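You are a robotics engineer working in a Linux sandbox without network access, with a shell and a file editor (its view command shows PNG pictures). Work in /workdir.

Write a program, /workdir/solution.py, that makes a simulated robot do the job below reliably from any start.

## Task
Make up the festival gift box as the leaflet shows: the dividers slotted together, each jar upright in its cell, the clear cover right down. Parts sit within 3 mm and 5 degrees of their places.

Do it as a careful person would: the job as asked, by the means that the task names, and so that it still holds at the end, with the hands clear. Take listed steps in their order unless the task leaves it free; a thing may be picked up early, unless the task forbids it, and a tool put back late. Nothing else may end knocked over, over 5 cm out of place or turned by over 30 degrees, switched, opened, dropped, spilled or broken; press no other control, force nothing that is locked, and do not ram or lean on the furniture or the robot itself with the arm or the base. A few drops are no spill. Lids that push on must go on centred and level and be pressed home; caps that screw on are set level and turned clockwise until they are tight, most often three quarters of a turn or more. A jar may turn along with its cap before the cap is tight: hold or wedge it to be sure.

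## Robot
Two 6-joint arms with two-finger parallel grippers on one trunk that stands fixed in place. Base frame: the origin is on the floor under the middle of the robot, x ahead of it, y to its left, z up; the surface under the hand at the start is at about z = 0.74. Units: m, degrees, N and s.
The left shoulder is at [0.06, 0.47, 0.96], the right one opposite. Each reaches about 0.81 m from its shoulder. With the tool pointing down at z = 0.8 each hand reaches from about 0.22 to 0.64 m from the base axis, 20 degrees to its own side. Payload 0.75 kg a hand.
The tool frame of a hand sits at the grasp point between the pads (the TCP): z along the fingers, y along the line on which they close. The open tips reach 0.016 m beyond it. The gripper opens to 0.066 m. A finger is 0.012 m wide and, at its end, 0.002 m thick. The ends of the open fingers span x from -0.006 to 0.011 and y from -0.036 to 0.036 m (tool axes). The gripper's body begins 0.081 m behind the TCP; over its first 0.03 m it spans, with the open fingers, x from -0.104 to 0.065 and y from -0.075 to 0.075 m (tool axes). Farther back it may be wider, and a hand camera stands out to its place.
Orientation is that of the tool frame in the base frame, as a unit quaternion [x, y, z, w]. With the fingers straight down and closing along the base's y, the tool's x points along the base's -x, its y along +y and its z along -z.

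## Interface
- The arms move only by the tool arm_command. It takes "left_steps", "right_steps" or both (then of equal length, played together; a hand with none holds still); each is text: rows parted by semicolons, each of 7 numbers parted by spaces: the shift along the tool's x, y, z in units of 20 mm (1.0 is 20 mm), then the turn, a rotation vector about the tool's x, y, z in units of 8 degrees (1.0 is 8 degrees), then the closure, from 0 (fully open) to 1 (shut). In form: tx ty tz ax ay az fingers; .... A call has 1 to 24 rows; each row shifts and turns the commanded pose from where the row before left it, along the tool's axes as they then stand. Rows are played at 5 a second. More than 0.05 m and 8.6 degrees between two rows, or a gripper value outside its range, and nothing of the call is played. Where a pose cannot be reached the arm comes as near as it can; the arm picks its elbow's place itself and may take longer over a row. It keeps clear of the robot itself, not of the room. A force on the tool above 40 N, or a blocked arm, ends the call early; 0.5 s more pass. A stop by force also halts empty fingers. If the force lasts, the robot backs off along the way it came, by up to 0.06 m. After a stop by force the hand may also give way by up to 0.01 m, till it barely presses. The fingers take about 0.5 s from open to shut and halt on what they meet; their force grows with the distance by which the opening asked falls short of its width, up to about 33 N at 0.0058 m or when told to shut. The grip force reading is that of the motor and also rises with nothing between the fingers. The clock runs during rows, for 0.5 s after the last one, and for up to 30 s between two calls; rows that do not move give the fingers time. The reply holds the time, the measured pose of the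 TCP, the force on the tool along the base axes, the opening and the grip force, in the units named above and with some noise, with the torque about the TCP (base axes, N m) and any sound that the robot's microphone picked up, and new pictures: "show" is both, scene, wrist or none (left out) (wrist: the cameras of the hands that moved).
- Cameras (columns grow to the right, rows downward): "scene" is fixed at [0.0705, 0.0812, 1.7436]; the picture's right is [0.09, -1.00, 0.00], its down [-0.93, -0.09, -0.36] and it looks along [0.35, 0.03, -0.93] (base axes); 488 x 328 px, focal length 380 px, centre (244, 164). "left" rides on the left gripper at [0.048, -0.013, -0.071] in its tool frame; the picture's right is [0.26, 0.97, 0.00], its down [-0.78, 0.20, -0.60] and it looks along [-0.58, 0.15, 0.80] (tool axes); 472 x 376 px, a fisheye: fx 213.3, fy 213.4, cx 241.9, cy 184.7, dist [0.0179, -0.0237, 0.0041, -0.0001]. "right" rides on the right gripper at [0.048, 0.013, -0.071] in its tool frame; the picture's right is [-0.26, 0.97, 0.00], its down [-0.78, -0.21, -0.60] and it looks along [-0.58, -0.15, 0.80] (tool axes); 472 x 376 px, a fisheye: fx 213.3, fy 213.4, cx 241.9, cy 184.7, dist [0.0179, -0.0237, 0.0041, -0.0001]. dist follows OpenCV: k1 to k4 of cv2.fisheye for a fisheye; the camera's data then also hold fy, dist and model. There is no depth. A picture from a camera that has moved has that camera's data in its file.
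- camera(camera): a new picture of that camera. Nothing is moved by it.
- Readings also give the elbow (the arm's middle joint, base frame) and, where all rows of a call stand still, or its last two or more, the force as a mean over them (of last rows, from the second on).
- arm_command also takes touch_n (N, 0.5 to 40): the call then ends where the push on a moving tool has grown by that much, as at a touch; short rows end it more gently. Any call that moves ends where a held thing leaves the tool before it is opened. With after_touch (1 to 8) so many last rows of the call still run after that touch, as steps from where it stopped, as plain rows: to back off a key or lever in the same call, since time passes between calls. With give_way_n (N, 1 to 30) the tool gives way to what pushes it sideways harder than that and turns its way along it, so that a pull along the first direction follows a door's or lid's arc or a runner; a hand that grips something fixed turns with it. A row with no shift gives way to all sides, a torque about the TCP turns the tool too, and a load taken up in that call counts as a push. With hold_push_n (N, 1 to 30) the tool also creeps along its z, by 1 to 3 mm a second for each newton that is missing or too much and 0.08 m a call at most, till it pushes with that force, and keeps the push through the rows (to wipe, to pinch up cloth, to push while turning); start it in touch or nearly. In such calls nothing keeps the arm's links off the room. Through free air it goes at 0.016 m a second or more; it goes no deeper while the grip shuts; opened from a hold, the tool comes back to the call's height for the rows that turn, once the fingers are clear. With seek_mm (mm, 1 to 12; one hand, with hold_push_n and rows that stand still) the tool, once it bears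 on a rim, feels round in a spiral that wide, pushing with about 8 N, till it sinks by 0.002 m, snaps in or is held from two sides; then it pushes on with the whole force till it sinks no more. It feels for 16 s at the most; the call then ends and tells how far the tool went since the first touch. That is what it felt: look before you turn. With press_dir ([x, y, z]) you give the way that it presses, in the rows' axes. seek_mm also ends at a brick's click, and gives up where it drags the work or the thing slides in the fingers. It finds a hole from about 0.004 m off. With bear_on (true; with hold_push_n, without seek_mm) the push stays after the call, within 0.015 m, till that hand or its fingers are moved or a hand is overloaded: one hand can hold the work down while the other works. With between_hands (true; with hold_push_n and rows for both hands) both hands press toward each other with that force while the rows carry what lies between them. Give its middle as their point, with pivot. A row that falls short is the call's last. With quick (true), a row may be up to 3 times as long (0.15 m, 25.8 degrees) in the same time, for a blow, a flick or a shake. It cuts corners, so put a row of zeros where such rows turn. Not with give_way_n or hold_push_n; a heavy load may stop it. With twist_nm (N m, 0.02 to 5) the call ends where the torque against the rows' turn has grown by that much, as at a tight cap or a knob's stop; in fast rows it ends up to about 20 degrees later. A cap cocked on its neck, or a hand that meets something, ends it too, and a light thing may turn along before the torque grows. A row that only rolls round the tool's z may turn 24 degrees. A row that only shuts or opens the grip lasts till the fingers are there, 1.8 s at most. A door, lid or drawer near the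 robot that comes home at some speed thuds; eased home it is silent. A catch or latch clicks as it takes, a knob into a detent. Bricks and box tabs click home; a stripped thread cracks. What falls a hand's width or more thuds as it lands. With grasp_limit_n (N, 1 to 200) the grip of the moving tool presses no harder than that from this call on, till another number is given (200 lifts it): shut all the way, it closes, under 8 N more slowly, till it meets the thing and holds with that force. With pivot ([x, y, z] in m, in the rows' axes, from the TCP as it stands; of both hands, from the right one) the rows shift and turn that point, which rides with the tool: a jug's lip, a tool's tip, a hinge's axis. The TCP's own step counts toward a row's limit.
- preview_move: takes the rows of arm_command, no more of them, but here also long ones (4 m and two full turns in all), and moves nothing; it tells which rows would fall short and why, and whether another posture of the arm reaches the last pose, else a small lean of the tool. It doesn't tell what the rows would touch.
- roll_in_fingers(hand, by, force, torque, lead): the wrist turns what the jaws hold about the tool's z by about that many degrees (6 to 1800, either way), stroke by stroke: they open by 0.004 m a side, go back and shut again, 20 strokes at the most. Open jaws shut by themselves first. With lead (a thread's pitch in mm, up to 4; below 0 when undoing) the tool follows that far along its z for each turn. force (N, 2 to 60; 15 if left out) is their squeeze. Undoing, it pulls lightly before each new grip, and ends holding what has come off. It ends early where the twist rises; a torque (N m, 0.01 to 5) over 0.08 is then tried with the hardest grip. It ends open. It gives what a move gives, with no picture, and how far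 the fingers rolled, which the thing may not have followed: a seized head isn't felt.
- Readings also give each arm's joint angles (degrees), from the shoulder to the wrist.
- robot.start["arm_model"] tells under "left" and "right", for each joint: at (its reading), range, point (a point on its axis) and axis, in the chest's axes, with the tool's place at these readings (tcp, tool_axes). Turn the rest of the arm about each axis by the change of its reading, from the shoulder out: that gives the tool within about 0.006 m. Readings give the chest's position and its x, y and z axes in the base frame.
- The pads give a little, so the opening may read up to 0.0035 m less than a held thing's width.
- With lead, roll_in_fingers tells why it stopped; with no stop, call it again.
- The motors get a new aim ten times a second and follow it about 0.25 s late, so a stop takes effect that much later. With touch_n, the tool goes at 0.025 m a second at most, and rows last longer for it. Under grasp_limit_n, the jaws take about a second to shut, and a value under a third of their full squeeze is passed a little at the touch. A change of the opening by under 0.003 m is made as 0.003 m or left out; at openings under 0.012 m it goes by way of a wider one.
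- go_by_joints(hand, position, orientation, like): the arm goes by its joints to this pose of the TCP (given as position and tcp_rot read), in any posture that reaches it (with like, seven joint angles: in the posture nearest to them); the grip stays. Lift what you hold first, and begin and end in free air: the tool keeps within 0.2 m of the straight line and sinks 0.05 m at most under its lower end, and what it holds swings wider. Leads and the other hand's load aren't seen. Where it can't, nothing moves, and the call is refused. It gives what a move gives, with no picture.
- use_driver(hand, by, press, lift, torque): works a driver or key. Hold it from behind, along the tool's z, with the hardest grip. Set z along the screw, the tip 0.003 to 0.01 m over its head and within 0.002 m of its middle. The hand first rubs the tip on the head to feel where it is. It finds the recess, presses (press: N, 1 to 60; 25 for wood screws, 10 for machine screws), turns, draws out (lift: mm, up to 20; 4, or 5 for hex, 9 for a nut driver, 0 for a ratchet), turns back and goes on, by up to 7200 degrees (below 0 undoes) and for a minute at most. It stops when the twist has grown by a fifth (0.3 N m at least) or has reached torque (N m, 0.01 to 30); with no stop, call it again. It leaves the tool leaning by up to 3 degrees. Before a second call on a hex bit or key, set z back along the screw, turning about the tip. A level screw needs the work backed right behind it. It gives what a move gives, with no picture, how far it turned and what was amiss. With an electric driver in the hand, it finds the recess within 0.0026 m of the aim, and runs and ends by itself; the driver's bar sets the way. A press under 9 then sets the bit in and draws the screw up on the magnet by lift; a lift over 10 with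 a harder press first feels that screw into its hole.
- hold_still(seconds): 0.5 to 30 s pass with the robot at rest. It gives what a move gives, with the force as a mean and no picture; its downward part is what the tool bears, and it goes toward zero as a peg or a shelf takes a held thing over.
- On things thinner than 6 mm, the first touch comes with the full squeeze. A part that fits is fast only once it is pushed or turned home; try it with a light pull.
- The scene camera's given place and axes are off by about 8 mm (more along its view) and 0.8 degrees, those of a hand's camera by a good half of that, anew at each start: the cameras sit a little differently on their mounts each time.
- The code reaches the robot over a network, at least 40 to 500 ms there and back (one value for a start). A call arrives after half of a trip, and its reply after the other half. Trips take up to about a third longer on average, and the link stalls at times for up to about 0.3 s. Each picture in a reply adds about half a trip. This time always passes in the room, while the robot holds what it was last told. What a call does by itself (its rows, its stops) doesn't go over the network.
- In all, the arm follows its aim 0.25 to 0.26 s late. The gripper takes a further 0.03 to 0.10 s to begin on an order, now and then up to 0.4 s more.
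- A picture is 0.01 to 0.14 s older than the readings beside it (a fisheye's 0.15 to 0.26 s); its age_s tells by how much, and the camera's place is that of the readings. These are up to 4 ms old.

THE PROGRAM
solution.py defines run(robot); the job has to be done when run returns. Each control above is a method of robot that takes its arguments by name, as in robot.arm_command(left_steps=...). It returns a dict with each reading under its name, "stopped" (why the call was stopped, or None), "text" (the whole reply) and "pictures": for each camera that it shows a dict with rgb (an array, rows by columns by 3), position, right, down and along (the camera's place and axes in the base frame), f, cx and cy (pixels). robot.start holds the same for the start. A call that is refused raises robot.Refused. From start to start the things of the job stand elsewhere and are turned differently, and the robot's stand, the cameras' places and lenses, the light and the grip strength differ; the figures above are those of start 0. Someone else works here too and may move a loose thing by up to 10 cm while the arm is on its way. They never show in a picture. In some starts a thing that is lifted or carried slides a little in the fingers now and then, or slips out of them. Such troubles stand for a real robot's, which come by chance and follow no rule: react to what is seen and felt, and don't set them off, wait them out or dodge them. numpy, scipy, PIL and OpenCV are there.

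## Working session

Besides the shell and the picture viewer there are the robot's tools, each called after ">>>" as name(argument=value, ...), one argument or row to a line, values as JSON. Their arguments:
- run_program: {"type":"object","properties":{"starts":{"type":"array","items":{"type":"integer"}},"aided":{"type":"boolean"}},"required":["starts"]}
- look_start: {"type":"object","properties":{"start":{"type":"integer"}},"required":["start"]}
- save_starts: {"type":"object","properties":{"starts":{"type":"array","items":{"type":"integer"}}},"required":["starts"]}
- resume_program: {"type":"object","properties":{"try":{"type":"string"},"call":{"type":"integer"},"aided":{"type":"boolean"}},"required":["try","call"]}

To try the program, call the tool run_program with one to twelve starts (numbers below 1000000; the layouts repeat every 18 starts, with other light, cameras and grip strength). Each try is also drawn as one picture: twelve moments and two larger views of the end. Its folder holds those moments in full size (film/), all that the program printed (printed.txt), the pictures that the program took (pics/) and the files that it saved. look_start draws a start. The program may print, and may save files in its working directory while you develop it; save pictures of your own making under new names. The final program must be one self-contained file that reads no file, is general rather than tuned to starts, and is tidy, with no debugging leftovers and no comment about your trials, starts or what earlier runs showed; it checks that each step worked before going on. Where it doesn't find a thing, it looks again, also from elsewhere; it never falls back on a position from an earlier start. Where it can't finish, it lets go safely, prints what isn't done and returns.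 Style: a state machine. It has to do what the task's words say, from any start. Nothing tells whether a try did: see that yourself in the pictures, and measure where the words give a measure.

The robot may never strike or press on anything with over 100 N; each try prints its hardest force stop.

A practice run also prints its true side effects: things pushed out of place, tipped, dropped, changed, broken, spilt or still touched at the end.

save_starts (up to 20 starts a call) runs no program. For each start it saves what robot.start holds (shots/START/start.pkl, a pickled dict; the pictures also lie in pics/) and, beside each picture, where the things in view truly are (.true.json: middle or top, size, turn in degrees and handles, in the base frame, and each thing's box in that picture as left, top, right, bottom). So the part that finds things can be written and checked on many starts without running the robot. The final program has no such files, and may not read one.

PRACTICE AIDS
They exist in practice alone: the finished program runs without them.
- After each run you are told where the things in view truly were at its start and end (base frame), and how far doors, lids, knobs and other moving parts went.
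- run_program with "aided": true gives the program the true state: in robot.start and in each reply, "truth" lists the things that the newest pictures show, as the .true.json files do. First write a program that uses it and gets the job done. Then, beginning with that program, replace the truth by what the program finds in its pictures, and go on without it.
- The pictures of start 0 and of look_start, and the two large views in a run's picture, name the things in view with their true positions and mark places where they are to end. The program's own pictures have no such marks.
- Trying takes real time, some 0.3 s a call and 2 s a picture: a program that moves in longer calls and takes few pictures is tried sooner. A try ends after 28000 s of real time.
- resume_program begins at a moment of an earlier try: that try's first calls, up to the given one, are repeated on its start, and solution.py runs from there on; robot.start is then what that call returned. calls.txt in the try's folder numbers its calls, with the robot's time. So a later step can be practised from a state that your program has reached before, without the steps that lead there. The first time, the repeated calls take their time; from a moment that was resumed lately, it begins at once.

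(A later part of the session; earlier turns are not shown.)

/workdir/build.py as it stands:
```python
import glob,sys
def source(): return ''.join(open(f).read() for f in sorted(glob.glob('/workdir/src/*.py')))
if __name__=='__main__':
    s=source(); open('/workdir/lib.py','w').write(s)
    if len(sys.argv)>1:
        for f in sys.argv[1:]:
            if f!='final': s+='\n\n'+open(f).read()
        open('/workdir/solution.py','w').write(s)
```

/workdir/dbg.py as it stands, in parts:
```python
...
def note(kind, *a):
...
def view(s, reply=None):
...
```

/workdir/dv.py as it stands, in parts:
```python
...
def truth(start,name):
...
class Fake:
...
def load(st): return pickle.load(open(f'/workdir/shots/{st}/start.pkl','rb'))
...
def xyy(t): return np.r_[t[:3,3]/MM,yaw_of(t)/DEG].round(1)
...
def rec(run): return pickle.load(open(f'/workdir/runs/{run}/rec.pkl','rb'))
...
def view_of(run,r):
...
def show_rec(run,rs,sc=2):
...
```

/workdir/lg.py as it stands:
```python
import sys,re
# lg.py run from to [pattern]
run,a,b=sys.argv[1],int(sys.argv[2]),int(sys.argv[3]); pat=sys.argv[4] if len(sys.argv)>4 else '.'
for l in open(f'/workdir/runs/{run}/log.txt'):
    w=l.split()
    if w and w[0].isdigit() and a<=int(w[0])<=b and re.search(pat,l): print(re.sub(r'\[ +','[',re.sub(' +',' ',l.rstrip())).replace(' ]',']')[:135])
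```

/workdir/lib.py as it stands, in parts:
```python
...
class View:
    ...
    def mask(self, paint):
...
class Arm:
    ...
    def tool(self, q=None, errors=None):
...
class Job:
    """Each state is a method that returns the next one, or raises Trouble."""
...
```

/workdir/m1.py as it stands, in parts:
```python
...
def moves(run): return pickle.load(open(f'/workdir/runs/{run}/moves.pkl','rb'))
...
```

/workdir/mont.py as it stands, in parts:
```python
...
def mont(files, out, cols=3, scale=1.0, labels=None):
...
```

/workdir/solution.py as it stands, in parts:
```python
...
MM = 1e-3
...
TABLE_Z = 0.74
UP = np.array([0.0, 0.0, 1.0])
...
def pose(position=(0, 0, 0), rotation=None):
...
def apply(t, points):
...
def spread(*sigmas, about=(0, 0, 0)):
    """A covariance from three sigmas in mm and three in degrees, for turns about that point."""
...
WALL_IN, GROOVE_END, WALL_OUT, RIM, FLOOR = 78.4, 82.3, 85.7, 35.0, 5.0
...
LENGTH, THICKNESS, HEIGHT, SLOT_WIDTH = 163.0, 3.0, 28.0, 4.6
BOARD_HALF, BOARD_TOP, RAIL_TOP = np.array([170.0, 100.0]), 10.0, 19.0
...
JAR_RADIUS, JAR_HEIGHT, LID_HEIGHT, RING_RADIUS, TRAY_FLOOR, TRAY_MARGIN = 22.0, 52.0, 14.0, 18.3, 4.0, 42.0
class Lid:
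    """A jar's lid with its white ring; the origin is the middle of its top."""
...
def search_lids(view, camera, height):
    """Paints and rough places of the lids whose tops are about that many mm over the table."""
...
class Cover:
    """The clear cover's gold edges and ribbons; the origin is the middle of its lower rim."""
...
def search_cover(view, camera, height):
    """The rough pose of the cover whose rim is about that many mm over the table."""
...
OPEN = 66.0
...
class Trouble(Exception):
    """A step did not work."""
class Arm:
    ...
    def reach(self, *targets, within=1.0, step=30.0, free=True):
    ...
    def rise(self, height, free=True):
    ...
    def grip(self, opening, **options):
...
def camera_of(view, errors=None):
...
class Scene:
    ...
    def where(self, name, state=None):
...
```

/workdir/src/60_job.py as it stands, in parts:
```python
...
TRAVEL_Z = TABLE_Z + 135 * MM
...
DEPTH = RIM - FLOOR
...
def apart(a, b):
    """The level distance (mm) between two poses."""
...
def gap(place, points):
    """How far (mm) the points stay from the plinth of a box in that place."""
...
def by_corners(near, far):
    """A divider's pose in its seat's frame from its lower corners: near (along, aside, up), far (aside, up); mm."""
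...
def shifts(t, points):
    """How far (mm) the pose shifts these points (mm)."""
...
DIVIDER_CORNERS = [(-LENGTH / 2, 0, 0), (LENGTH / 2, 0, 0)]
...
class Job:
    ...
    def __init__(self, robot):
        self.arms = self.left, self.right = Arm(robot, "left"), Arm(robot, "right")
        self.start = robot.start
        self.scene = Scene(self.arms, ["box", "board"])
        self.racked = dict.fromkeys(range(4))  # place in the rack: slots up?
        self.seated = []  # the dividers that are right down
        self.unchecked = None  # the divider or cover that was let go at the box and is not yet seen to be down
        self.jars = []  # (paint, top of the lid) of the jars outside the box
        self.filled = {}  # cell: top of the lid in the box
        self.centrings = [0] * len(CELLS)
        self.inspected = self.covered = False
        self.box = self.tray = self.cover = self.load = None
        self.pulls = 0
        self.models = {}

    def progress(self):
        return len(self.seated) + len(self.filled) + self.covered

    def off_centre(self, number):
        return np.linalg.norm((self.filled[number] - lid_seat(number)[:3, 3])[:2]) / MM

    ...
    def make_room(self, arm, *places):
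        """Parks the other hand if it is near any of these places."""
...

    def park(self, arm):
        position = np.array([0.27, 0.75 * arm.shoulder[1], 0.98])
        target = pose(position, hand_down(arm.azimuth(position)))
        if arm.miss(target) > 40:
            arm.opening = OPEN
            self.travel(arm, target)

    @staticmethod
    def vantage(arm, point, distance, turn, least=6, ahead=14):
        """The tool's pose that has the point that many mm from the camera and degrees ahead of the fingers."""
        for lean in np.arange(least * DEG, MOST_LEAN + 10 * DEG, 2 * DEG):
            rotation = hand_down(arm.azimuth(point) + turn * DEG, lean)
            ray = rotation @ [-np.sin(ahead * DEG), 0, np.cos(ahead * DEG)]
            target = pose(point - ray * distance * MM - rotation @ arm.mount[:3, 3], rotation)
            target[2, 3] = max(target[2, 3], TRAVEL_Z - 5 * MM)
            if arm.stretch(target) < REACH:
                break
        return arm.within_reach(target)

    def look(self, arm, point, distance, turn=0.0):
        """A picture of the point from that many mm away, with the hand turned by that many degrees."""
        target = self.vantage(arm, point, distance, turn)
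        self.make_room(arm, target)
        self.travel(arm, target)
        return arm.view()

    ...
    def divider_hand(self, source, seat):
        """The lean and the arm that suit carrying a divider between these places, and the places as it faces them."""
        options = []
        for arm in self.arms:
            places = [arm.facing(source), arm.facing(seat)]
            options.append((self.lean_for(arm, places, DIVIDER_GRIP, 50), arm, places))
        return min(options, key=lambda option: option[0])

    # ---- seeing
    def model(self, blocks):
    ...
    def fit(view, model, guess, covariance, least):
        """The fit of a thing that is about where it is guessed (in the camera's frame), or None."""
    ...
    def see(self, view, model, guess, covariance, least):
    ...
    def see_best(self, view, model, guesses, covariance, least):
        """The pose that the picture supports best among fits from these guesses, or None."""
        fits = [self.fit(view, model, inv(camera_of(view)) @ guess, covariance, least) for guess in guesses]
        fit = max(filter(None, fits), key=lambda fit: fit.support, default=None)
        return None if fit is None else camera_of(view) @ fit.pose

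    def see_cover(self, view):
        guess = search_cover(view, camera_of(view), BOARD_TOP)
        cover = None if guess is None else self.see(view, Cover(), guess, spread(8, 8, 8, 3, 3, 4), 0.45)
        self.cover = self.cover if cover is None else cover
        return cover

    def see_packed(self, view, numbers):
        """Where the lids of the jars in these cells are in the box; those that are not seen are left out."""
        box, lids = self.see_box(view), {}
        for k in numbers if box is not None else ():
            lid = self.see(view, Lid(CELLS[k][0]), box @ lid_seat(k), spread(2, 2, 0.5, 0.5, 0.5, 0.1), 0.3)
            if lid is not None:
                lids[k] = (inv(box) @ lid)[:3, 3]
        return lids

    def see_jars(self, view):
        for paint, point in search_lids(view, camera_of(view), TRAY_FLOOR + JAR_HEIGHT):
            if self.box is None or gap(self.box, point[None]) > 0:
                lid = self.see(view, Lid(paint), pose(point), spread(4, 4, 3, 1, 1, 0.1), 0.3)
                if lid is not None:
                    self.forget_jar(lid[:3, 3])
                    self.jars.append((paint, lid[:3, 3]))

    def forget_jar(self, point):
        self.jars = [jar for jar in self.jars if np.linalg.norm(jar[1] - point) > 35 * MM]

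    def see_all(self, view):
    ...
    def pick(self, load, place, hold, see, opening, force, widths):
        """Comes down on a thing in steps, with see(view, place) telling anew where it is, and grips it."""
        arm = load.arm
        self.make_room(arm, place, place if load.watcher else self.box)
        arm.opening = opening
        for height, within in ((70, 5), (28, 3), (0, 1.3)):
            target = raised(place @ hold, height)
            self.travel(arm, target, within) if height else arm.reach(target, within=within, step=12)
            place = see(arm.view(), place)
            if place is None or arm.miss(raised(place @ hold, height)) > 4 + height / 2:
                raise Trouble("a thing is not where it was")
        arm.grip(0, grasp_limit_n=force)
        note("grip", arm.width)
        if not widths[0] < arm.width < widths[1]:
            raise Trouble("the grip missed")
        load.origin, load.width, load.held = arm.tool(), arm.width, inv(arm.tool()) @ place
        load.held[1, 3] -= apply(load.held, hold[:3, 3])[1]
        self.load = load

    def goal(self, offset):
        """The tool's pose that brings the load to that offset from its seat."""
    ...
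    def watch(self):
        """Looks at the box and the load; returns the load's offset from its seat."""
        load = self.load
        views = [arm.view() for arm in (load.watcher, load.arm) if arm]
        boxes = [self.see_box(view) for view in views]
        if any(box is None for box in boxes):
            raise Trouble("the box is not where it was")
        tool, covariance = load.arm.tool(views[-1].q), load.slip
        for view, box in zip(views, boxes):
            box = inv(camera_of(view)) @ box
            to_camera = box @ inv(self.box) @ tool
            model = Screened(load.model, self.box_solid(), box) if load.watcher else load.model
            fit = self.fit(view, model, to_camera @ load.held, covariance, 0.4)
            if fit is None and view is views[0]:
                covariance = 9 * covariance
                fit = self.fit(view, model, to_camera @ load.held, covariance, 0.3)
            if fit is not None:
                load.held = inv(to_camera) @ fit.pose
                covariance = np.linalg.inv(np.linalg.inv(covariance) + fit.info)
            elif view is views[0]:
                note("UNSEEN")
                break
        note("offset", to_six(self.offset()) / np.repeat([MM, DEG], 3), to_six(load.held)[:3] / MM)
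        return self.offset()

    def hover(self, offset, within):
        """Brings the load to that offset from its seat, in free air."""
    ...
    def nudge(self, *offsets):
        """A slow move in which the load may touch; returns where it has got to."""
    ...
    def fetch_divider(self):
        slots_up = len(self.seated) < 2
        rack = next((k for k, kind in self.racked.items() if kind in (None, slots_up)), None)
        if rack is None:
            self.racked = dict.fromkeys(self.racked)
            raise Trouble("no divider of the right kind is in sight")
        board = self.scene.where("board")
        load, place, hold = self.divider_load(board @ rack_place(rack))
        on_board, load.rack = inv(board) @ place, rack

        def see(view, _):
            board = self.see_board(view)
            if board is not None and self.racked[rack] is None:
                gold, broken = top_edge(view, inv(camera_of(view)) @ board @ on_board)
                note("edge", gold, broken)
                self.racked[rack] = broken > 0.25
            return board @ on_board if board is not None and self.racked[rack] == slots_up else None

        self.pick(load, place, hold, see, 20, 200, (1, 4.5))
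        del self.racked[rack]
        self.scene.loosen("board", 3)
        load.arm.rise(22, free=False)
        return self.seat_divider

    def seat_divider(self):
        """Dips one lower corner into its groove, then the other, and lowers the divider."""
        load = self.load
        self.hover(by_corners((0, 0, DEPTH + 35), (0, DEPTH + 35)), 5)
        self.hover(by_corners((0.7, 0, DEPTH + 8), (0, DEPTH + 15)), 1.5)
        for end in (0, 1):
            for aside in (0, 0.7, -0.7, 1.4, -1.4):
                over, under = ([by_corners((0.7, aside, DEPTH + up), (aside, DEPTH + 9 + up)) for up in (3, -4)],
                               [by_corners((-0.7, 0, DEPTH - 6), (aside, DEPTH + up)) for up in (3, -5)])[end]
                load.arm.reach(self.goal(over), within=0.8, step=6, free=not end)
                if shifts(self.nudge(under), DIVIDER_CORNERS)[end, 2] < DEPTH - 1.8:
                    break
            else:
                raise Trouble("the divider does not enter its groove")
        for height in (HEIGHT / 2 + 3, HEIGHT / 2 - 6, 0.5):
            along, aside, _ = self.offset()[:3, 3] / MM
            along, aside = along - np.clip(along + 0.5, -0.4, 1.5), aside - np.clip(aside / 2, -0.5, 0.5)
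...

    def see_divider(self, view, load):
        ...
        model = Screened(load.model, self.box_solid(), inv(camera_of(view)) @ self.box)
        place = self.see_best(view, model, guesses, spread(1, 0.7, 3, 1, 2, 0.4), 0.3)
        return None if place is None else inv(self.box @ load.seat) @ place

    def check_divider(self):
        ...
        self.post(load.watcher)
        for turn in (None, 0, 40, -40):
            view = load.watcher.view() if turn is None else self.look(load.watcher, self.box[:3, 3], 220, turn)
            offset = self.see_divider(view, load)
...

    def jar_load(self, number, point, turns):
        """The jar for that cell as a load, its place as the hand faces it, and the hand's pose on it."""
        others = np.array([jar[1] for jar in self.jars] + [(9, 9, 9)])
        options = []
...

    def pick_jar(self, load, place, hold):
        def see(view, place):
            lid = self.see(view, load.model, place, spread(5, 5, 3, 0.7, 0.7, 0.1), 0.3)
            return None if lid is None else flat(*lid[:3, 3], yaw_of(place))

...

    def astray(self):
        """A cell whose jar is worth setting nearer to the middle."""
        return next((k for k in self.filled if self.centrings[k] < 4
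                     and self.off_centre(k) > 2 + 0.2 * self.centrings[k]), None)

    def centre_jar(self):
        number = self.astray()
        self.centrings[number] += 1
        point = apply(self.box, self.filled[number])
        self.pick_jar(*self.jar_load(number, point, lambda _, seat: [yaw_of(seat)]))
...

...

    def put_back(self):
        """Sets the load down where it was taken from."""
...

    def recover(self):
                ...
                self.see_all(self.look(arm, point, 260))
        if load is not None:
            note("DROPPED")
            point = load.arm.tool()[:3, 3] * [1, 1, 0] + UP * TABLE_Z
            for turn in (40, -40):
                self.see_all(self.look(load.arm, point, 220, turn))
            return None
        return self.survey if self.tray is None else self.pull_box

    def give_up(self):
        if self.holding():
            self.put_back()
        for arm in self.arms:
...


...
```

```bash
cd /workdir && python3 lg.py 016_start1 44 98 'offset|move' | cut -c1-110; echo; python3 lg.py 016_start9 126 159 'offset|move'| cut -c1-110
```

```text
44 102 offset [0.71 -0.46 40.85 -0.17 -2.32 0.11] [-44.6 -0.5 39.52]
45 104 move r 4 [295.3 66.8 811.2] err [-0.11 0.13 0.41] [0.13 -0.07 -0.11] F [2.5, 6.0, -1.3]
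46 107 move r C 7 [295.6 66.2 806.3] err [0.21 -0.45 2.59] [-0.11 0.03 -0.02] F [-2.8, -8.3, -2.4]
48 107 offset [1.04 -1.01 32.82 -0.39 -3.05 -0.31] [-44.76 -0.92 39.75]
49 110 move r 5 [294.8 69. 815.2] err [-0.08 1.62 4.39] [0.39 -0.15 0.01] F [1.7, 3.8, -0.8]
50 111 move r 5 [296.2 66.5 809.7] err [1.27 -0.86 -1.15] [-0.19 0.05 -0.06] F [-1.4, -5.5, -1.4]
51 113 move r 2 [295. 67.7 811.6] err [0.14 0.33 0.77] [0.16 -0.05 -0.02] F [2.1, 5.1, -1.0]
52 115 move r C 8 [295.7 67.2 807.1] err [0.76 -0.15 3.25] [0.03 -0.05 0.08] F [-2.5, -5.3, -1.2]
54 115 offset [1.54 0.44 33.76 -0.23 -3.03 -0.04] [-44.8 -1.17 39.96]
55 118 move r 4 [295.3 65.6 812.7] err [0.49 -0.16 2.] [0.14 -0.1 -0.24] F [-2.9, -7.0, -0.6]
56 120 move r 2 [295.5 67.7 811.6] err [0.67 1.92 0.91] [0.19 0.11 0.24] F [3.5, 9.3, -1.3]
57 122 move r 2 [296.5 64.9 810.1] err [1.71 -0.86 -0.52] [-0.25 -0.02 0.07] F [2.4, 8.8, -1.1]
58 123 move r 2 [295.7 63.5 809.6] err [0.82 -2.26 -1.04] [-0.44 -0.01 -0.3] F [0.9, 1.3, -1.3]
59 125 move r 3 [294.6 64.5 808.9] err [-0.2 -1.27 -1.74] [-0.35 -0.01 -0.06] F [0.8, -0.1, -2.0]
60 127 move r C 5 [294.9 66.8 806.1] err [0.08 1.03 2.49] [0.11 0. -0.01] F [-1.1, -3.2, -0.8]
62 127 offset [0.63 0.02 32.47 -0.06 -2.88 0.08] [-44.76 -1.24 40.33]
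63 130 move r 5 [294.6 66.3 809.7] err [0.05 -1.8 -1.17] [-0.31 0.05 0.05] F [-0.1, -1.2, -1.6]
64 132 move r 2 [294.6 66.1 810.9] err [0.04 -2.01 0.02] [-0.53 0.04 -0.09] F [-2.6, -7.4, -1.8]
65 133 move r 2 [294.9 68.4 812.3] err [0.31 0.29 1.45] [0.05 -0.05 -0.02] F [1.5, 0.2, -1.7]
66 136 move r C 8 [295.5 68.3 805.5] err [0.93 0.2 1.63] [-0.05 -0.05 -0.15] F [-2.5, -8.5, -1.6]
68 136 offset [2.09 1.44 31.63 -0.15 -2.94 -0.44] [-44.53 -1.3 40.81]
69 138 move r C 5 [294.6 69. 807.1] err [1.78 3.01 4.98] [0.85 -0.23 -0.1] F [1.7, 4.2, 0.3]
70 140 move r C 6 [295.1 65.5 801.4] err [2.35 -0.56 -0.66] [0.25 0.09 -0.06] F [3.2, 9.8, -1.5]
71 142 move r C 3 [293.6 64.8 801.7] err [0.84 -1.18 -0.39] [-0.22 0.08 0.] F [0.1, -2.3, -1.1]
72 144 move r C 2 [295.5 66.1 802.7] err [1.2 -0.1 1.98] [-0.06 -0.2 -0.29] F [-2.0, -7.0, 0.5]
74 144 offset [2.14 0.03 27.44 -0.22 -0.86 -0.89] [-44.74 -1.46 39.85]
75 148 move r C 4 [294. 65.3 801.3] err [2.48 0.61 -0.26] [0.19 -0.03 -0.21] F [5.6, 10.3, -0.9]
76 149 move r C 3 [292.9 64.1 804.8] err [1.3 -0.58 3.25] [0.28 -0.02 -0.09] F [1.6, 5.4, -0.7]
77 151 move r C 4 [291.7 65. 804.9] err [0.16 0.29 3.33] [0.08 -0.14 -0.23] F [-4.0, -8.9, -1.0]
78 153 move r C 5 [294.3 65.1 804.1] err [1.2 0.17 4.] [-0.04 0.14 -0.2] F [-3.3, -10.3, -0.2]
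80 153 offset [1.05 0.27 28.33 -0.01 -0.25 -0.06] [-44.89 -1.42 40.08]
81 156 move r C 4 [292.7 64.7 803.6] err [1.72 0.53 1.97] [0.26 -0.04 -0.29] F [-1.5, -3.5, -0.9]
82 158 move r C 3 [291.5 64.9 802.5] err [0.52 0.72 0.87] [0.2 0.06 0.16] F [4.0, 9.9, -1.1]
83 160 move r C 1 [290.4 63.7 801.8] err [-0.58 -0.49 0.24] [-0.24 0.04 -0.] F [-3.1, -7.2, -2.3]
84 162 move r C 3 [294.5 65.4 806.4] err [1.92 1.01 6.24] [0.24 -0.23 -0.03] F [-3.3, -9.9, 0.8]
86 162 offset [3.16 0.92 31.38 0.18 -0.84 -0.69] [-44.97 -1.48 39.75]
87 165 move r C 7 [291. 63.6 803.] err [1.42 0.15 1.57] [0.12 -0.19 -0.31] F [-0.7, -2.9, -0.8]
88 167 move r C 2 [290.8 64.4 802.7] err [1.22 0.95 1.28] [0.29 -0.08 0.17] F [1.1, 2.1, -0.9]
89 169 move r C 2 [290.6 63.1 802.4] err [1.03 -0.35 0.96] [-0.16 0.01 0.01] F [-1.4, -4.5, -1.2]
90 171 move r C 3 [292.8 62.5 802.6] err [1.68 -1.17 2.63] [0.1 -0.16 0.18] F [-0.9, -2.4, -0.8]
92 171 offset [2.96 -0.25 27.66 0.07 -0.65 0.26] [-44.99 -1.48 39.56]
93 174 move r C 5 [290.1 64.2 803.8] err [2.34 2.05 2.64] [0.42 -0.29 -0.17] F [3.3, 10.2, -1.1]
94 176 move r C 4 [289.4 62.9 801.9] err [1.65 0.76 0.72] [0.13 -0.2 0.26] F [4.3, 9.1, -0.4]
95 178 move r C 2 [289.2 61.9 801.9] err [1.37 -0.24 0.71] [0.06 -0.08 -0.21] F [0.1, -1.8, -1.6]
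96 180 move r C 2 [290.8 62.3 802.9] err [1.5 -0.07 3.18] [0.08 -0.14 -0.17] F [-0.9, -2.1, -0.1]
98 180 offset [2.69 -1.14 27.86 -0.12 -0.73 -1.03] [-45.11 -1.53 39.5]

126 236 move r 5 [399.4 -6. 815.2] err [-0.71 -1.13 -1.59] [-0.34 0.2 0.07] F [2.6, 2.2, -1.2]
128 236 offset [-0.21 1.2 40.14 0.1 -2.25 -0.04] [-43.86 -0.14 38.05]
129 239 move r 4 [399.9 -5.7 811.7] err [-0.56 -0.3 0.01] [0.04 -0. 0.07] F [1.5, 0.5, -1.3]
130 241 move r C 7 [400.6 -5. 806.6] err [0.12 0.41 1.91] [0.2 0.01 0.09] F [2.6, 2.4, -1.0]
132 241 offset [1.46 -0.28 32.14 -0.24 -3.5 0.06] [-44.46 -0.35 38.38]
133 244 move r C 4 [400.6 -6.8 805.] err [-0.19 0.29 1.79] [0.11 0.05 0.08] F [-2.0, -2.4, -1.4]
134 247 move r C 4 [401.6 -4.3 804.7] err [1.04 1.22 3.] [0.54 -0.09 -0.07] F [4.1, 5.0, -0.4]
136 247 offset [1.49 -1.17 28.69 -0.15 -0.94 -0.04] [-45.1 0.11 38.06]
137 250 move r C 4 [401.9 -7.7 805.3] err [0.76 0.15 2.83] [0.21 -0.22 0.02] F [-3.4, -3.3, -1.4]
138 252 move r C 3 [402.4 -6.7 806.1] err [1.27 1.16 3.64] [0.21 -0.22 0.01] F [3.3, 3.5, -0.3]
139 254 move r C 4 [401.3 -6.8 804.7] err [0.16 1.06 2.23] [0.13 -0.15 0.02] F [-2.8, -2.8, -1.5]
140 256 move r C 4 [401.4 -5.6 804.4] err [0.62 0.69 3.35] [0.2 0. -0.03] F [5.1, 4.8, -0.9]
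142 256 offset [-0.02 -0.25 27.8 -0.09 -0.71 0.31] [-45.29 0.39 38.12]
143 259 move r C 3 [403.1 -6. 806.5] err [1.59 1.76 3.72] [0.4 -0.33 -0.32] F [6.2, 7.4, 0.4]
144 261 move r C 4 [400.9 -7.9 804.5] err [-0.58 -0.17 1.64] [-0.13 0.08 0.05] F [-5.9, -7.0, -1.0]
145 264 move r C 4 [403.1 -5. 805.4] err [1.93 1.18 4.05] [0.4 -0.3 -0.12] F [2.9, 5.0, 1.0]
147 264 offset [1.11 -2.81 29.19 -0.59 -0.75 -0.3] [-45.4 0.44 37.71]
148 267 move r C 5 [402.9 -8.3 806.] err [1.61 0.24 3.5] [0.36 -0.06 0.01] F [2.8, 2.8, 1.0]
149 269 move r C 4 [401.6 -7.4 805.6] err [0.3 1.15 3.09] [0.28 0.01 0.1] F [-3.6, -4.7, -2.1]
150 270 move r C 3 [402.3 -7.7 805.9] err [1. 0.84 3.38] [0.43 0.02 0.09] F [-6.2, -6.6, -1.1]
151 273 move r C 5 [402.4 -5.5 806.9] err [1.45 1.51 5.96] [0.54 -0.13 -0.06] F [-3.5, -5.5, -1.0]
153 273 offset [0.35 -0.7 30.16 -0.38 -0.2 0.5] [-45.02 0.49 38.43]
154 276 move r C 5 [402.9 -7.2 806.8] err [0.57 1.08 4.23] [0.3 -0.11 0.] F [-6.5, -6.0, -0.8]
155 278 move r C 4 [402.7 -7.6 804.9] err [0.36 0.68 2.33] [0.3 -0.11 0.01] F [-2.7, -3.7, -1.4]
156 280 move r C 2 [402.5 -7.8 805.] err [0.17 0.48 2.42] [0.21 -0.05 0.18] F [0.5, 0.1, -1.2]
157 282 move r C 4 [403.8 -5.6 805.7] err [1.8 1.11 4.56] [0.46 -0.05 0.04] F [5.1, 6.0, -0.1]
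159 282 offset [0.16 -2.71 30.02 -0.25 -0.73 -0.37] [-45.07 0.6 37.97]
```

```bash
cd /workdir && cat > d1.py <<'E'
import re,glob,sys,numpy as np
np.set_printoptions(suppress=True,precision=1,linewidth=170)
rows=[]
for f in sorted(glob.glob('runs/01[46]_start*/log.txt')):
    st=None; last=None
    for l in open(f):
        w=l.split()
        if len(w)<3: continue
        if w[2]=='state': st=w[3]
        if st!='seat_divider': continue
        if w[2]=='move':
            A=re.findall(r'\[([^\]]*)\]',l); last=(' C ' in l, np.array(A[1].split(),float))
        if w[2]=='offset' and last and last[0]:
            o=np.array(re.findall(r'\[([^\]]*)\]',l)[0].split(),float)
            p,y=np.radians(o[4]),np.radians(o[5])
            near=(o[0],o[1]-81.5*y,o[2]+81.5*p); far=(o[0],o[1]+81.5*y,o[2]-81.5*p)
            rows.append((f[5:17],int(w[0]),*near,*far[1:],last[1][2],o[4]))
D=np.array([r[2:] for r in rows])
# near dips: far corner above 33
m=D[:,4]>32.5
print('near dips: along aside z errz'); 
X=D[m][:,[0,1,2,5]]; X=X[np.argsort(X[:,2])]
for i in range(0,len(X),4): print(' | '.join('%5.1f %5.1f %5.1f %4.1f'%tuple(x) for x in X[i:i+4]))
E
python3 d1.py
```

```text
near dips: along aside z errz
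  4.4  -1.0  21.3  5.2 |   0.8  -0.9  24.0 -2.0 |   0.4  -0.4  24.0 -0.7 |   0.4  -0.7  24.5 -1.2
  1.0  -0.0  24.6 -0.9 |   1.3   1.4  24.6 -2.1 |   0.4   0.3  24.7 -0.8 |   1.0   0.4  24.8 -0.9
 -0.2   0.3  24.9 -0.9 |  -0.0  -0.6  24.9 -0.8 |   2.9   1.1  24.9 -0.2 |   0.3   0.0  25.1 -0.6
  0.7  -0.2  25.3 -1.2 |   0.1  -0.5  25.3 -0.5 |   0.1   0.4  25.3 -1.5 |  -1.0   0.0  25.3 -1.1
  0.1   0.6  25.5 -0.8 |   0.6   0.0  25.5  0.1 |   2.0  -0.1  25.5  1.0 |   0.9   0.5  25.6 -0.1
  0.5  -0.2  25.6  0.1 |   0.6   0.1  25.6 -0.2 |   0.4   0.3  25.7 -0.7 |  -0.4   0.5  25.7  0.1
  0.5   0.5  25.7 -0.3 |   0.9   0.1  25.9 -0.5 |   1.1   0.0  25.9 -0.1 |  -0.3  -0.5  25.9 -0.2
  1.0   0.4  26.0 -0.0 |  -0.5  -0.7  26.1 -0.3 |   0.1   0.6  26.1  0.1 |   0.9  -0.7  26.1  1.1
 -0.3   0.1  26.2 -0.5 |   1.1  -0.5  26.2 -0.1 |  -0.4  -0.2  26.2  0.3 |   0.3   0.0  26.3 -0.2
  2.8   1.6  26.3  0.9 |  -0.6   0.1  26.3  0.4 |   0.1   0.1  26.3  0.3 |   0.5  -0.2  26.3  0.2
  0.4   0.9  26.5  1.0 |   1.0  -0.0  26.6  1.2 |   0.6   0.1  26.7  0.7 |  -0.2   0.2  26.7  0.4
 -0.4   0.4  26.9  0.9 |  -0.1   0.5  27.0  0.4 |   0.7  -0.2  27.0  1.0 |   1.0  -0.4  27.0  0.6
 -0.2   0.0  27.0  0.7 |   1.5  -0.4  27.2  1.9 |   0.7  -0.1  27.2  1.9 |   0.2   0.0  27.3  1.4
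  1.4   0.0  27.3  1.4 |   0.7   0.0  27.3  1.2 |   0.5  -0.7  27.4  1.1 |   2.1   2.1  27.4  1.6
  0.6   0.5  27.5  0.0 |   0.9  -0.1  27.6  1.7 |   0.8   0.4  27.6  2.4 |   1.0   0.6  27.8  2.4
  1.5  -0.4  27.8  1.7 |   1.2  -0.0  27.9  1.2 |  -0.5   0.4  28.0  1.5 |   1.1   0.5  28.2  2.0
  1.0  -0.4  28.2  2.3 |   1.5  -0.4  28.3  1.4 |   0.5   1.1  28.3  1.5 |   0.6  -0.1  28.4  2.5
  0.5  -0.1  28.4  1.3 |   1.0  -0.6  28.5  2.6 |   1.7   0.7  28.5  2.7 |   1.1  -0.6  28.5  2.9
  0.9   0.1  28.6  2.8 |   0.3  -0.1  28.8  2.8 |   0.8  -0.7  28.8  2.7 |   0.8   0.8  28.9  2.7
 -1.0  -1.1  28.9  2.6 |   1.9   0.4  29.0  2.8 |   0.3   0.3  29.1  2.9 |   1.0   0.9  29.2  3.0
  1.5   0.5  29.4  3.2 |   1.0  -0.1  29.5  1.9 |   2.1   1.3  29.7  3.8 |   0.2   0.6  29.8  4.0
  1.0   1.7  29.9  3.2 |   3.2   1.9  30.2  6.2 |   1.1   2.0  31.2  3.6 |   2.4   1.7  31.6  5.5
```

```bash
cd /workdir && python3 lg.py 016_start10 190 202 'see l|measure l' | cut -c1-120; python3 - <<'E'
from dv import *
run='016_start10'; R=rec(run); ims=[]
for c,(x0,y0,x1,y1) in ((190,(130,60,330,200)),(197,(130,60,330,200)),(201,(110,40,360,215))):
    rs=[r for r in R if r['call']==c]; v=view_of(run,rs[0]); sc=750/(x1-x0)
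    best=max([r for r in rs if 'card' in r['model']],key=lambda r:r['share'])
    im=show_rec(run,[best],sc); im=np.clip(255*(im/255.)**0.7,0,255).astype(np.uint8)
    m=cv2.resize((np.dstack([v.mask('card'),v.mask('red'),v.mask('gold')])*255).astype(np.uint8),None,fx=sc,fy=sc)
    a=[int(k*sc) for k in (x0,y0,x1,y1)]
    ims+=[im[a[1]:a[1]+520,a[0]:a[0]+748],m[a[1]:a[1]+520,a[0]:a[0]+748]]
    print(c,[(t['centre']) for t in rs[0]['truth'] if 'card' in t['name']])
mont(ims,'v/a.png',2,1,['']*6)
E
```

```text
191 304 measure l Packed: sh 0.62 sup 450 sur 0.3 [0.4 -0.25 -0.2 -0.17 -0.07 -0.04] [330.4 27. 739.8 1.1]
191 304 see l Solid:card sh 0.28 sup 36 sur 0.4 [-0.3 -0.02 -0.62 -0.09 -0.35 0.01] [357.3 27.5 752.4 91.2]
191 304 see l Solid:card sh 0.29 sup 40 sur 0.6 [-1.02 -0.47 -1.02 -0.88 -0.77 -0.03] [357.8 26.8 752. 91.2]
194 307 measure l Packed: sh 0.64 sup 453 sur 0.3 [-0.05 -0.4 -0.24 -0.12 -0.12 -0.04] [330.1 26.8 739.8 1.1]
194 307 see l Solid:card sh 0.32 sup 23 sur 0.6 [0.28 0.01 -0.8 -0. -0.55 -0.02] [357. 27.6 744.1 91.3]
194 307 see l Solid:card sh 0.30 sup 24 sur 0.2 [0.57 -0. -1.14 -0.04 -1.11 -0.03] [357.1 27.9 743.7 91.3]
197 313 measure l Packed: sh 0.64 sup 496 sur 0.2 [0.28 -0.12 -0.29 -0.06 -0.09 0.03] [330.1 26.9 739.7 1.2]
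197 313 see l Solid:card sh 0.30 sup 30 sur 0.6 [-0.05 0.02 0.4 -0.09 1.45 0.05] [356.7 27.4 745.2 91.2]
197 313 see l Solid:card sh 0.05 sup 6 sur 0.3 [0.02 0.06 -1.12 -0.02 -0.65 -0.02] [356.6 27.4 757.7 91.1]
197 313 see l Solid:card sh 0.11 sup 12 sur 0.9 [-0.02 0.09 -2.21 -0.09 -1.16 -0.02] [356.6 26.8 760. 91.2]
197 313 see l Solid:card sh 0.06 sup 7 sur 1.1 [-0.01 0.16 -2.6 -0.1 1.06 0.05] [356.5 26.1 759.8 91.2]
197 313 see l Solid:card sh 0.02 sup 3 sur 0.1 [-0.03 -0.01 0.54 0.03 -0.41 -0.01] [356.7 27.4 775.3 91.2]
201 323 measure l Packed: sh 0.73 sup 352 sur 2.0 [-0.48 0.72 0.46 0.23 0.25 -0.45] [329.4 27.7 740.5 0.7]
201 323 see l Solid:card sh 0.67 sup 74 sur 0.7 [-0.55 0.03 0.75 -0.49 -0.56 -0.04] [356.4 27.3 745.9 90.7]
201 323 see l Solid:card sh 0.67 sup 95 sur 12.8 [0.08 1.34 -8.24 -1.28 0. -0.02] [355.1 27.8 751. 90.7]
201 323 see l Solid:card sh 0.18 sup 22 sur 3.2 [0.66 0.44 -3.9 -0.4 -1.19 -0.18] [356.1 28. 758.9 90.5]
201 323 see l Solid:card sh 0.15 sup 20 sur 2.9 [-0.01 0.58 -4.07 -0.51 0.6 0.07] [355.9 26.2 758.7 90.8]
201 323 see l Solid:card sh 0.01 sup 2 sur 0.0 [-0.07 -0.03 0.29 0.11 0.17 0.02] [356.6 27.6 775.5 90.8]
190 [[0.335, 0.056, 0.759], [0.337, 0.003, 0.759], [0.309, 0.028, 0.759], [0.362, 0.03, 0.768]]
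197 [[0.335, 0.056, 0.759], [0.336, 0.003, 0.759], [0.309, 0.028, 0.759], [0.362, 0.03, 0.759]]
201 [[0.335, 0.056, 0.759], [0.336, 0.003, 0.759], [0.309, 0.028, 0.759], [0.362, 0.03, 0.759]]
```

View /workdir/v/a.png

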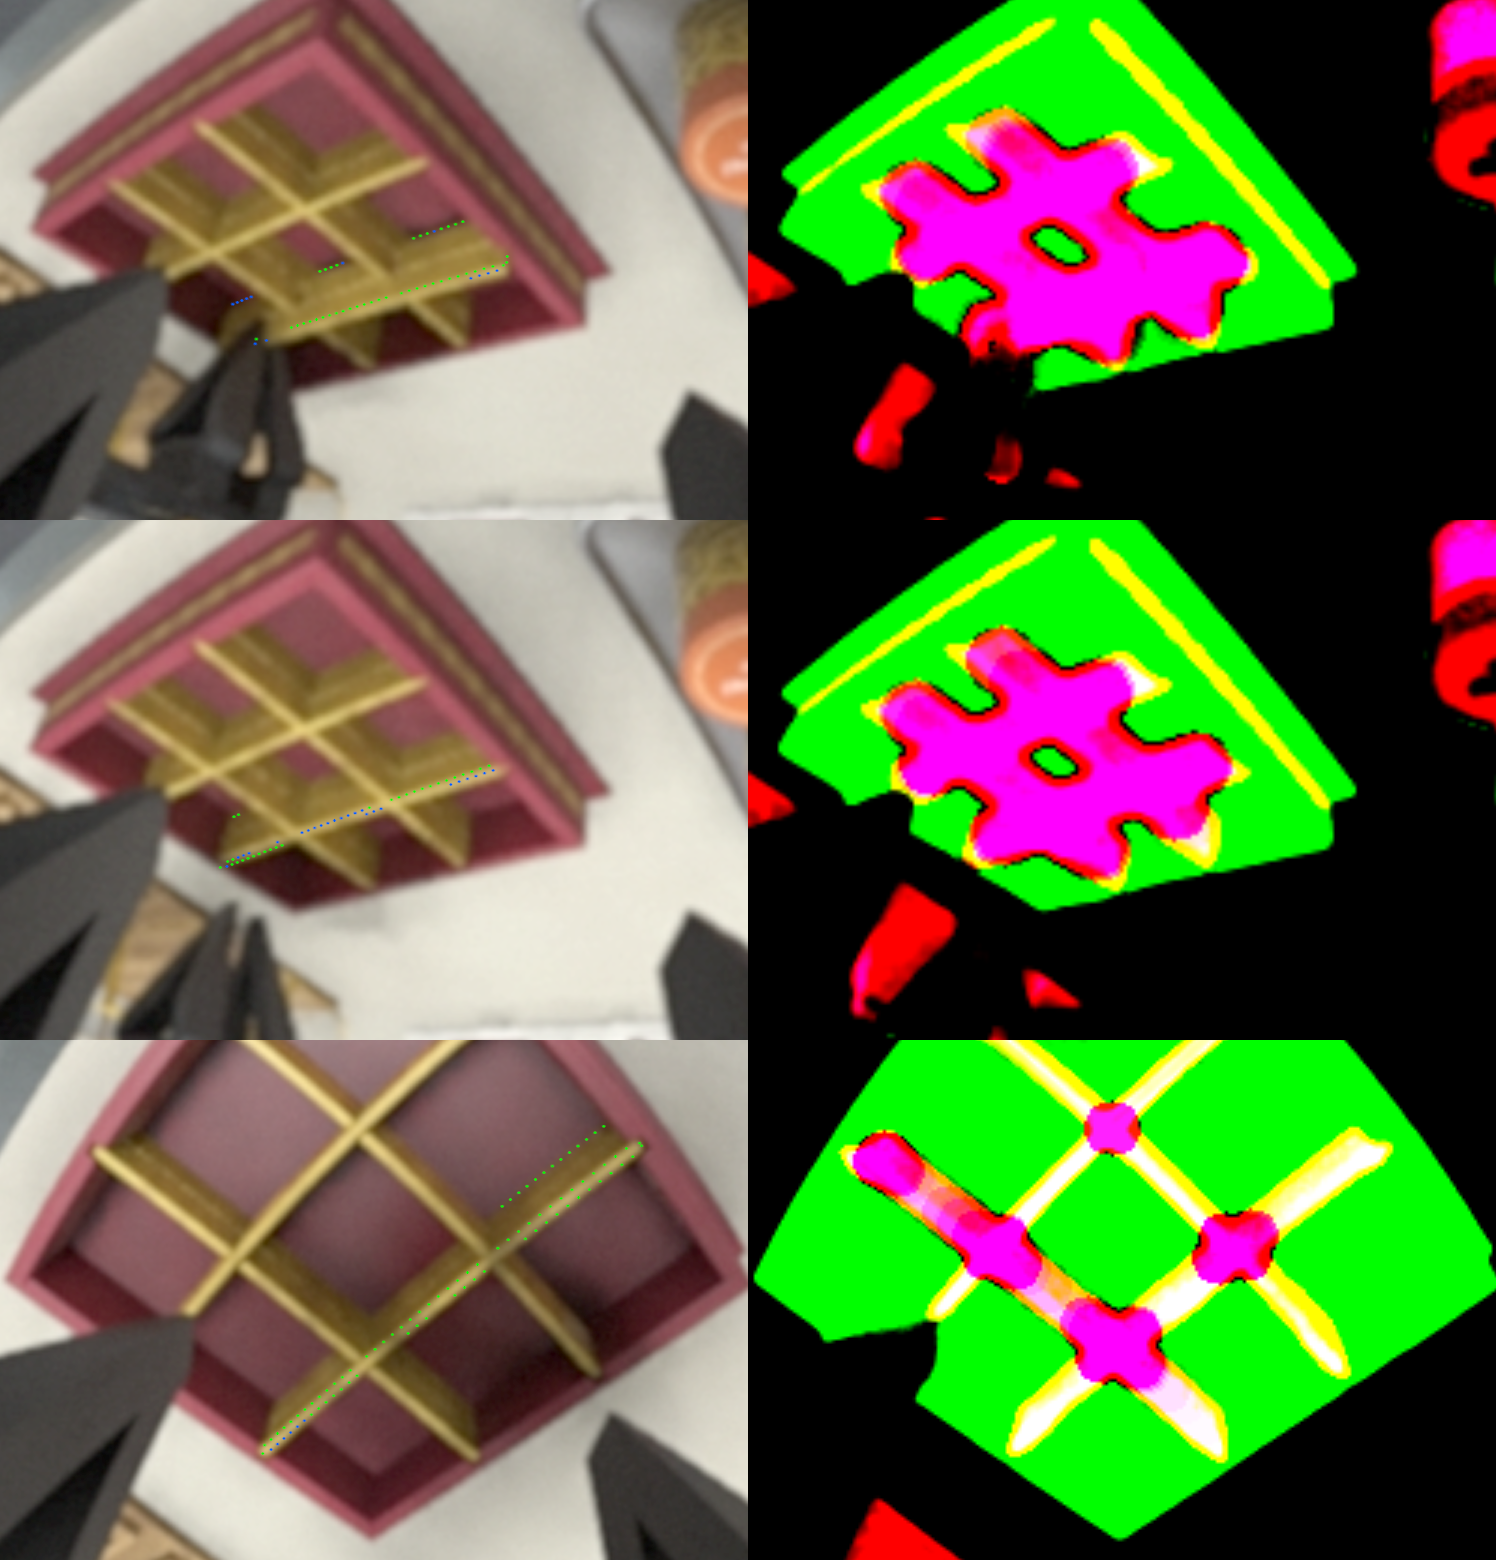

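```bash
cd /workdir && python3 - <<'E'
from dv import *
M=pickle.load(open('runs/016_start6/moves.pkl','rb'))
job=Job(Fake(load(6)))
for m in M:
    if 490<=m['call']<=494: 
        a=job.right; print(m['call'],len(m['commands']),xyy(a.tool(m['q0'])),xyy(a.tool(m['q1'])),m['width'],m['t'])
# moved things
for st,c in ((6,208),(6,395),(7,235),(9,467),(10,432)):
    R=rec(f'016_start{st}'); T={}
    for r in R:
        if c-4<=r['call']<=c+4 and r['truth']: T[r['call']]=[(t['name'][:4],*t['centre'][:2],t['tilt']) for t in r['truth'] if 'jar' in t['name'] and 'tray' not in t['name']]
    ks=sorted(T); 
    base=[tuple(t['centre'][:2]) for t in truth(st,'jar')]
    print(st,c,{k:[t for t in T[k] if t[2]>0.15 and min(np.hypot(t[1]-b[0],t[2]-b[1]) for b in base)>0.002] for k in ks})
E
grep -c . runs/016_start6/calls.txt; python3 lg.py 016_start6 386 402 'TROUBLE|see|state|move' | cut -c1-125
```

```text
490 4 [ 511.3 -237.3  826.2 -130.3] [ 511.3 -237.   826.5 -130.3] 66.10000000000001 847.5
491 9 [ 511.3 -237.   826.5 -130.3] [ 510.1 -237.4  863.6 -130.3] 38.8 850.0
492 22 [ 510.1 -237.4  863.6 -130.3] [ 499.5 -217.9  896.7 -130.5] 38.8 851.8
493 4 [ 499.5 -217.9  896.7 -130.5] [ 500.  -217.7  896.7 -130.4] 0.0 853.3
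494 9 [ 500.  -217.7  896.7 -130.4] [ 500.1 -218.3  935.6 -130.5] 11.9 855.8
6 208 {204: [], 208: [], 212: []}
6 395 {393: [], 395: [], 399: []}
7 235 {231: [], 233: [], 235: [('ratl', 0.475, 0.272, 0)], 239: [('ratl', 0.475, 0.272, 0)]}
9 467 {463: [], 465: [], 467: [('aloo', 0.389, 0.289, 0)], 471: [('aloo', 0.389, 0.289, 0)]}
10 432 {428: [], 430: [], 432: [('aloo', 0.37, 0.28, 0)], 436: [('aloo', 0.37, 0.28, 0)]}
500
386 668 move l C 4 [415.6 -20.8 794.8] err [0.3 -0.8 0.96] [-0.32 -0.25 -0.1] F [-0.4, 0.5, -1.3]
387 668 see l Lid:blue sh 0.85 sup 67 sur 0.0 [0. 0. -0.01 0.03 -0.01 0.] [413.2 -18.7 797.1 -45.3]
388 670 move l 4 [414.6 -18.3 798.2] err [-0.01 0.46 0.63] [-0.29 0.02 -0.04] F [-1.3, 2.5, -1.8]
389 672 move l C 4 [414.7 -18.7 795.2] err [0.03 0.07 1.35] [0.07 0.02 0.07] F [-3.4, 6.5, -0.1]
390 672 see l Lid:blue sh 0.82 sup 67 sur 0.0 [-0.01 -0.01 0.03 0.01 0.08 -0.] [411.8 -17. 797.6 -45.2]
392 677 move l 45 [414. -18.6 841.] err [-0.55 0.05 0.25] [-0.03 -0.03 -0.25] F [-0.3, -1.3, -0.6]
393 677 see l Lid:blue sh 0.67 sup 64 sur 1.2 [0.29 0.63 -0.47 0.21 0.07 -0.] [412.4 -16.8 796.5 44.6]
393 677 state next_part
393 677 state fetch_jar
394 683 move l 312 [350.2 282.6 865.3] err [2.03 -2.69 4.83] [-0.72 -0.57 0.04] F [2.4, -0.7, 2.1]
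395 683 see l Lid:blue sh 0.08 sup 8 sur 0.1 [-0.52 0.95 -0.41 0.01 0. -0.] [346.1 288.4 791.9 -42.6]
395 683 TROUBLE a thing is not where it was
395 683 state recover
397 687 move l C 40 [346.2 283.9 897.2] err [-3.18 1.33 -7.7] [0.35 1.07 0.11] F [1.5, -0.8, -1.6]
398 689 move l 39 [327.2 311.5 912.8] err [-1.35 0.4 -6.32] [0.13 0.82 0.37] F [4.0, -2.5, -1.4]
399 689 state pull_box
399 689 state next_part
399 689 state fetch_jar
400 693 move l 66 [359.6 286.3 864.6] err [-1.34 -0.86 1.96] [0.01 -0.22 -0.08] F [0.6, -0.1, -0.7]
401 693 see l Lid:blue sh 0.85 sup 81 sur 0.1 [-0.73 -0.07 0.55 -0.03 0.09 0.] [358. 289.6 795.1 -41.2]
402 695 move l 43 [362.3 285.5 822.9] err [1.98 -2.08 1.67] [-0.25 -0.4 -0.3] F [3.7, -1.7, -0.2]
```

```bash
cd /workdir && grep -h " edge " runs/016_start*/log.txt | awk '{print $4}' | sort -n | tr '\n' ' '; python3 - <<'E'
s=open('src/60_job.py').read()
def sub(a,b,new):
    global s
    i=s.index(a); j=s.index(b,i)
    s=s[:i]+new+s[j:]
def rep(a,b):
    global s
    assert s.count(a)==1,(s.count(a),a)
    s=s.replace(a,b)
rep('''    def look(self, arm, point, distance, turn=0.0):
        """A picture of the point from that many mm away, with the hand turned by that many degrees."""
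        target = self.vantage(arm, point, distance, turn)''','''    def look(self, arm, point, distance, turn=0, lean=6):
        """A picture of the point from that many mm away, with the hand turned and leant by that many degrees."""
        target = self.vantage(arm, point, distance, turn, lean)''')
rep("def vantage(arm, point, distance, turn, least=6, ahead=14):","def vantage(arm, point, distance, turn, least, ahead=14):")
rep("key=lambda fit: fit.support, default=None)","key=lambda fit: fit.support - fit.surprise, default=None)")
sub('    def see_cover(self, view):','    def see_packed','''    def see_cover(self, view):
        guesses = [search_cover(view, camera_of(view), height) for height in (BOARD_TOP, RIM + 10)]
        cover = self.see_best(view, Cover(), [t for t in guesses if t is not None], spread(8, 8, 8, 3, 3, 4), 0.45)
        self.cover = self.cover if cover is None else cover

''')
sub('    def see_jars(self, view):','    def forget_jar','''    def packed_lids(self):
        return [apply(self.scene.where("box"), point) for point in self.filled.values()]

    def see_jars(self, view):
        for paint, point in search_lids(view, camera_of(view), TRAY_FLOOR + JAR_HEIGHT):
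            if all(np.linalg.norm(point - lid) > 30 * MM for lid in self.packed_lids()):
                lid = self.see(view, Lid(paint), pose(point), spread(4, 4, 3, 1, 1, 0.1), 0.3)
                if lid is not None:
                    self.forget_jar(lid[:3, 3])
                    self.jars.append((paint, lid[:3, 3]))

''')
rep("others = np.array([jar[1] for jar in self.jars] + [(9, 9, 9)])","others = np.array([jar[1] for jar in self.jars] + self.packed_lids() + [(9, 9, 9)])\n        others = others[np.linalg.norm(others - point, axis=1) > JAR_RADIUS * MM]")
rep('''            lid = self.see(view, load.model, place, spread(5, 5, 3, 0.7, 0.7, 0.1), 0.3)
''','''            guesses = [place] + [pose(point) for paint, point in search_lids(view, camera_of(view), TRAY_FLOOR + JAR_HEIGHT)
                                 if paint == load.model.paint and apart(pose(point), place) < 25]
            lid = self.see_best(view, load.model, guesses, spread(5, 5, 3, 0.7, 0.7, 0.1), 0.3)
''')
rep("fit = self.fit(view, model, to_camera @ load.held, covariance, 0.3)","fit = self.fit(view, model, to_camera @ load.held, covariance, 0.27)")
sub("        self.hover(by_corners((0.7, 0, DEPTH + 8)","        for height in (HEIGHT / 2 + 3",'''        self.hover(by_corners((0.7, 0, DEPTH + 8), (0, DEPTH + 14)), 1.5)
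        for end in (0, 1):
            for aside in (0, 0, 0.7, -0.7, 0):
                over, under = ([by_corners((0.7, aside, DEPTH + up), (aside, DEPTH + 10 + up)) for up in (3, -5.5)],
                               [by_corners((-0.5, 0, DEPTH - 7), (aside, DEPTH + up)) for up in (3, -6)])[end]
                load.arm.reach(self.goal(over), within=0.8, step=6, free=not end)
                along, _, height = shifts(self.nudge(under), DIVIDER_CORNERS)[end]
                if height < DEPTH - 3 and along < 2.2 or along > 2.2 and end:
                    break
            if height > DEPTH - 3 or along > 2.2:
                raise Trouble("the divider does not enter its groove")
''')
rep("spread(1, 0.7, 3, 1, 2, 0.4), 0.3)","spread(1, 0.35, 3, 0.4, 2, 0.25), 0.27)")
rep("self.look(load.watcher, self.box[:3, 3], 220, turn)","self.look(load.watcher, self.box[:3, 3], 230, turn, 30)")
rep("for turn in (None, 0, 40, -40):\n            view = load.watcher.view()","for turn in (None, 0, 25, -25):\n            view = load.watcher.view()")
sub('    def astray(self):','    def centre_jar','''    def astray(self):
        """A cell whose jar is worth setting nearer to the middle; the one that was set last is held to a finer limit."""
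        for k in self.filled:
            limit = 2 + 0.2 * self.centrings[k] if k == list(self.filled)[-1] and not self.inspected else 2.7
            if self.off_centre(k) > limit and self.centrings[k] < 5:
                return k
        return None

''')
sub('''        if load is not None:
            note("DROPPED")''','    def give_up','''        if load is not None:
            note("DROPPED")
            for turn in (40, -40):
                self.see_all(self.look(load.arm, under, 260, turn))
            if load.rack is not None and gap(self.box, under[None]) < 0:
                self.unchecked = load
            elif load.rack is not None:
                self.racked[load.rack] = None
        return self.survey if self.tray is None else self.pull_box

''')
rep('''        self.load = None
        for arm in self.arms:
            if arm.tool()[2, 3] < 0.905:
                point = arm.tool()[:3, 3] * [1, 1, 0] + UP * TABLE_Z
                arm.grip(max(arm.opening, min(arm.width + 12, OPEN)))
                arm.rise(40, free=False)
                arm.opening = OPEN
                self.see_all(self.look(arm, point, 260))
''','''        self.load, arm = None, self.busy
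        under = arm.tool()[:3, 3] * [1, 1, 0] + UP * TABLE_Z
        self.let_go(arm)
        self.see_all(self.look(arm, under, 260))
''')
rep('''    def put_back(self):''','''    @staticmethod
    def let_go(arm):
        arm.grip(max(arm.opening, min(arm.width + 12, OPEN)))
        arm.rise(np.clip((TRAVEL_Z - arm.tool()[2, 3]) / MM, 5, 45), free=False)
        arm.opening = OPEN

    def put_back(self):''')
rep('''        for arm in self.arms:
            if arm.tool()[2, 3] < TRAVEL_Z:
                arm.grip(max(arm.opening, min(arm.width + 12, OPEN)))
                arm.rise(40, free=False)
        return self.finish''','''        self.let_go(self.busy)
        return self.finish''')
rep("        arm = load.arm\n        self.make_room(arm, place,","        arm = self.busy = load.arm\n        self.make_room(arm, place,")
rep("        self.pulls = 0\n","        self.busy = self.left  # the arm that last went for a thing\n        self.pulls = 0\n")
rep('''                self.racked[rack] = broken > 0.25
            return board @ on_board if board is not None and self.racked[rack] == slots_up else None
''','''                if gold > 0.3:
                    self.racked[rack] = broken > 0.25
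                else:
                    del self.racked[rack]
            return board @ on_board if board is not None and self.racked.get(rack) == slots_up else None
''')
rep("self.racked = dict.fromkeys(self.racked)","self.racked = dict.fromkeys(range(4))")
open('src/60_job.py','w').write(s)
E
python3 build.py dbg.py; python3 -c "import ast;ast.parse(open('solution.py').read())"
```

```text
0.860132 0.86185116 0.8767219 0.89226615 0.9080849 0.9094088 0.910833 0.9133898 0.9213624 0.92293483 0.9262494 0.93242246 0.9336953 0.9368795 0.93789417 0.94467825 0.9459724 0.94622016 0.9464874 0.94804156 0.9509084 0.9531166 0.95372033 0.95588994 0.9567616 0.95825845 0.95961636 0.96211314 0.9630543 0.9658486 0.9664357 0.9682219 0.97502184 0.97556365 0.97705245 0.9783827 0.9835123 0.9856223 0.9869848 0.9902184 0.99048233 0.99282134 0.9929612 0.9938196 0.9955734 0.997849 1.0 1.0 
```

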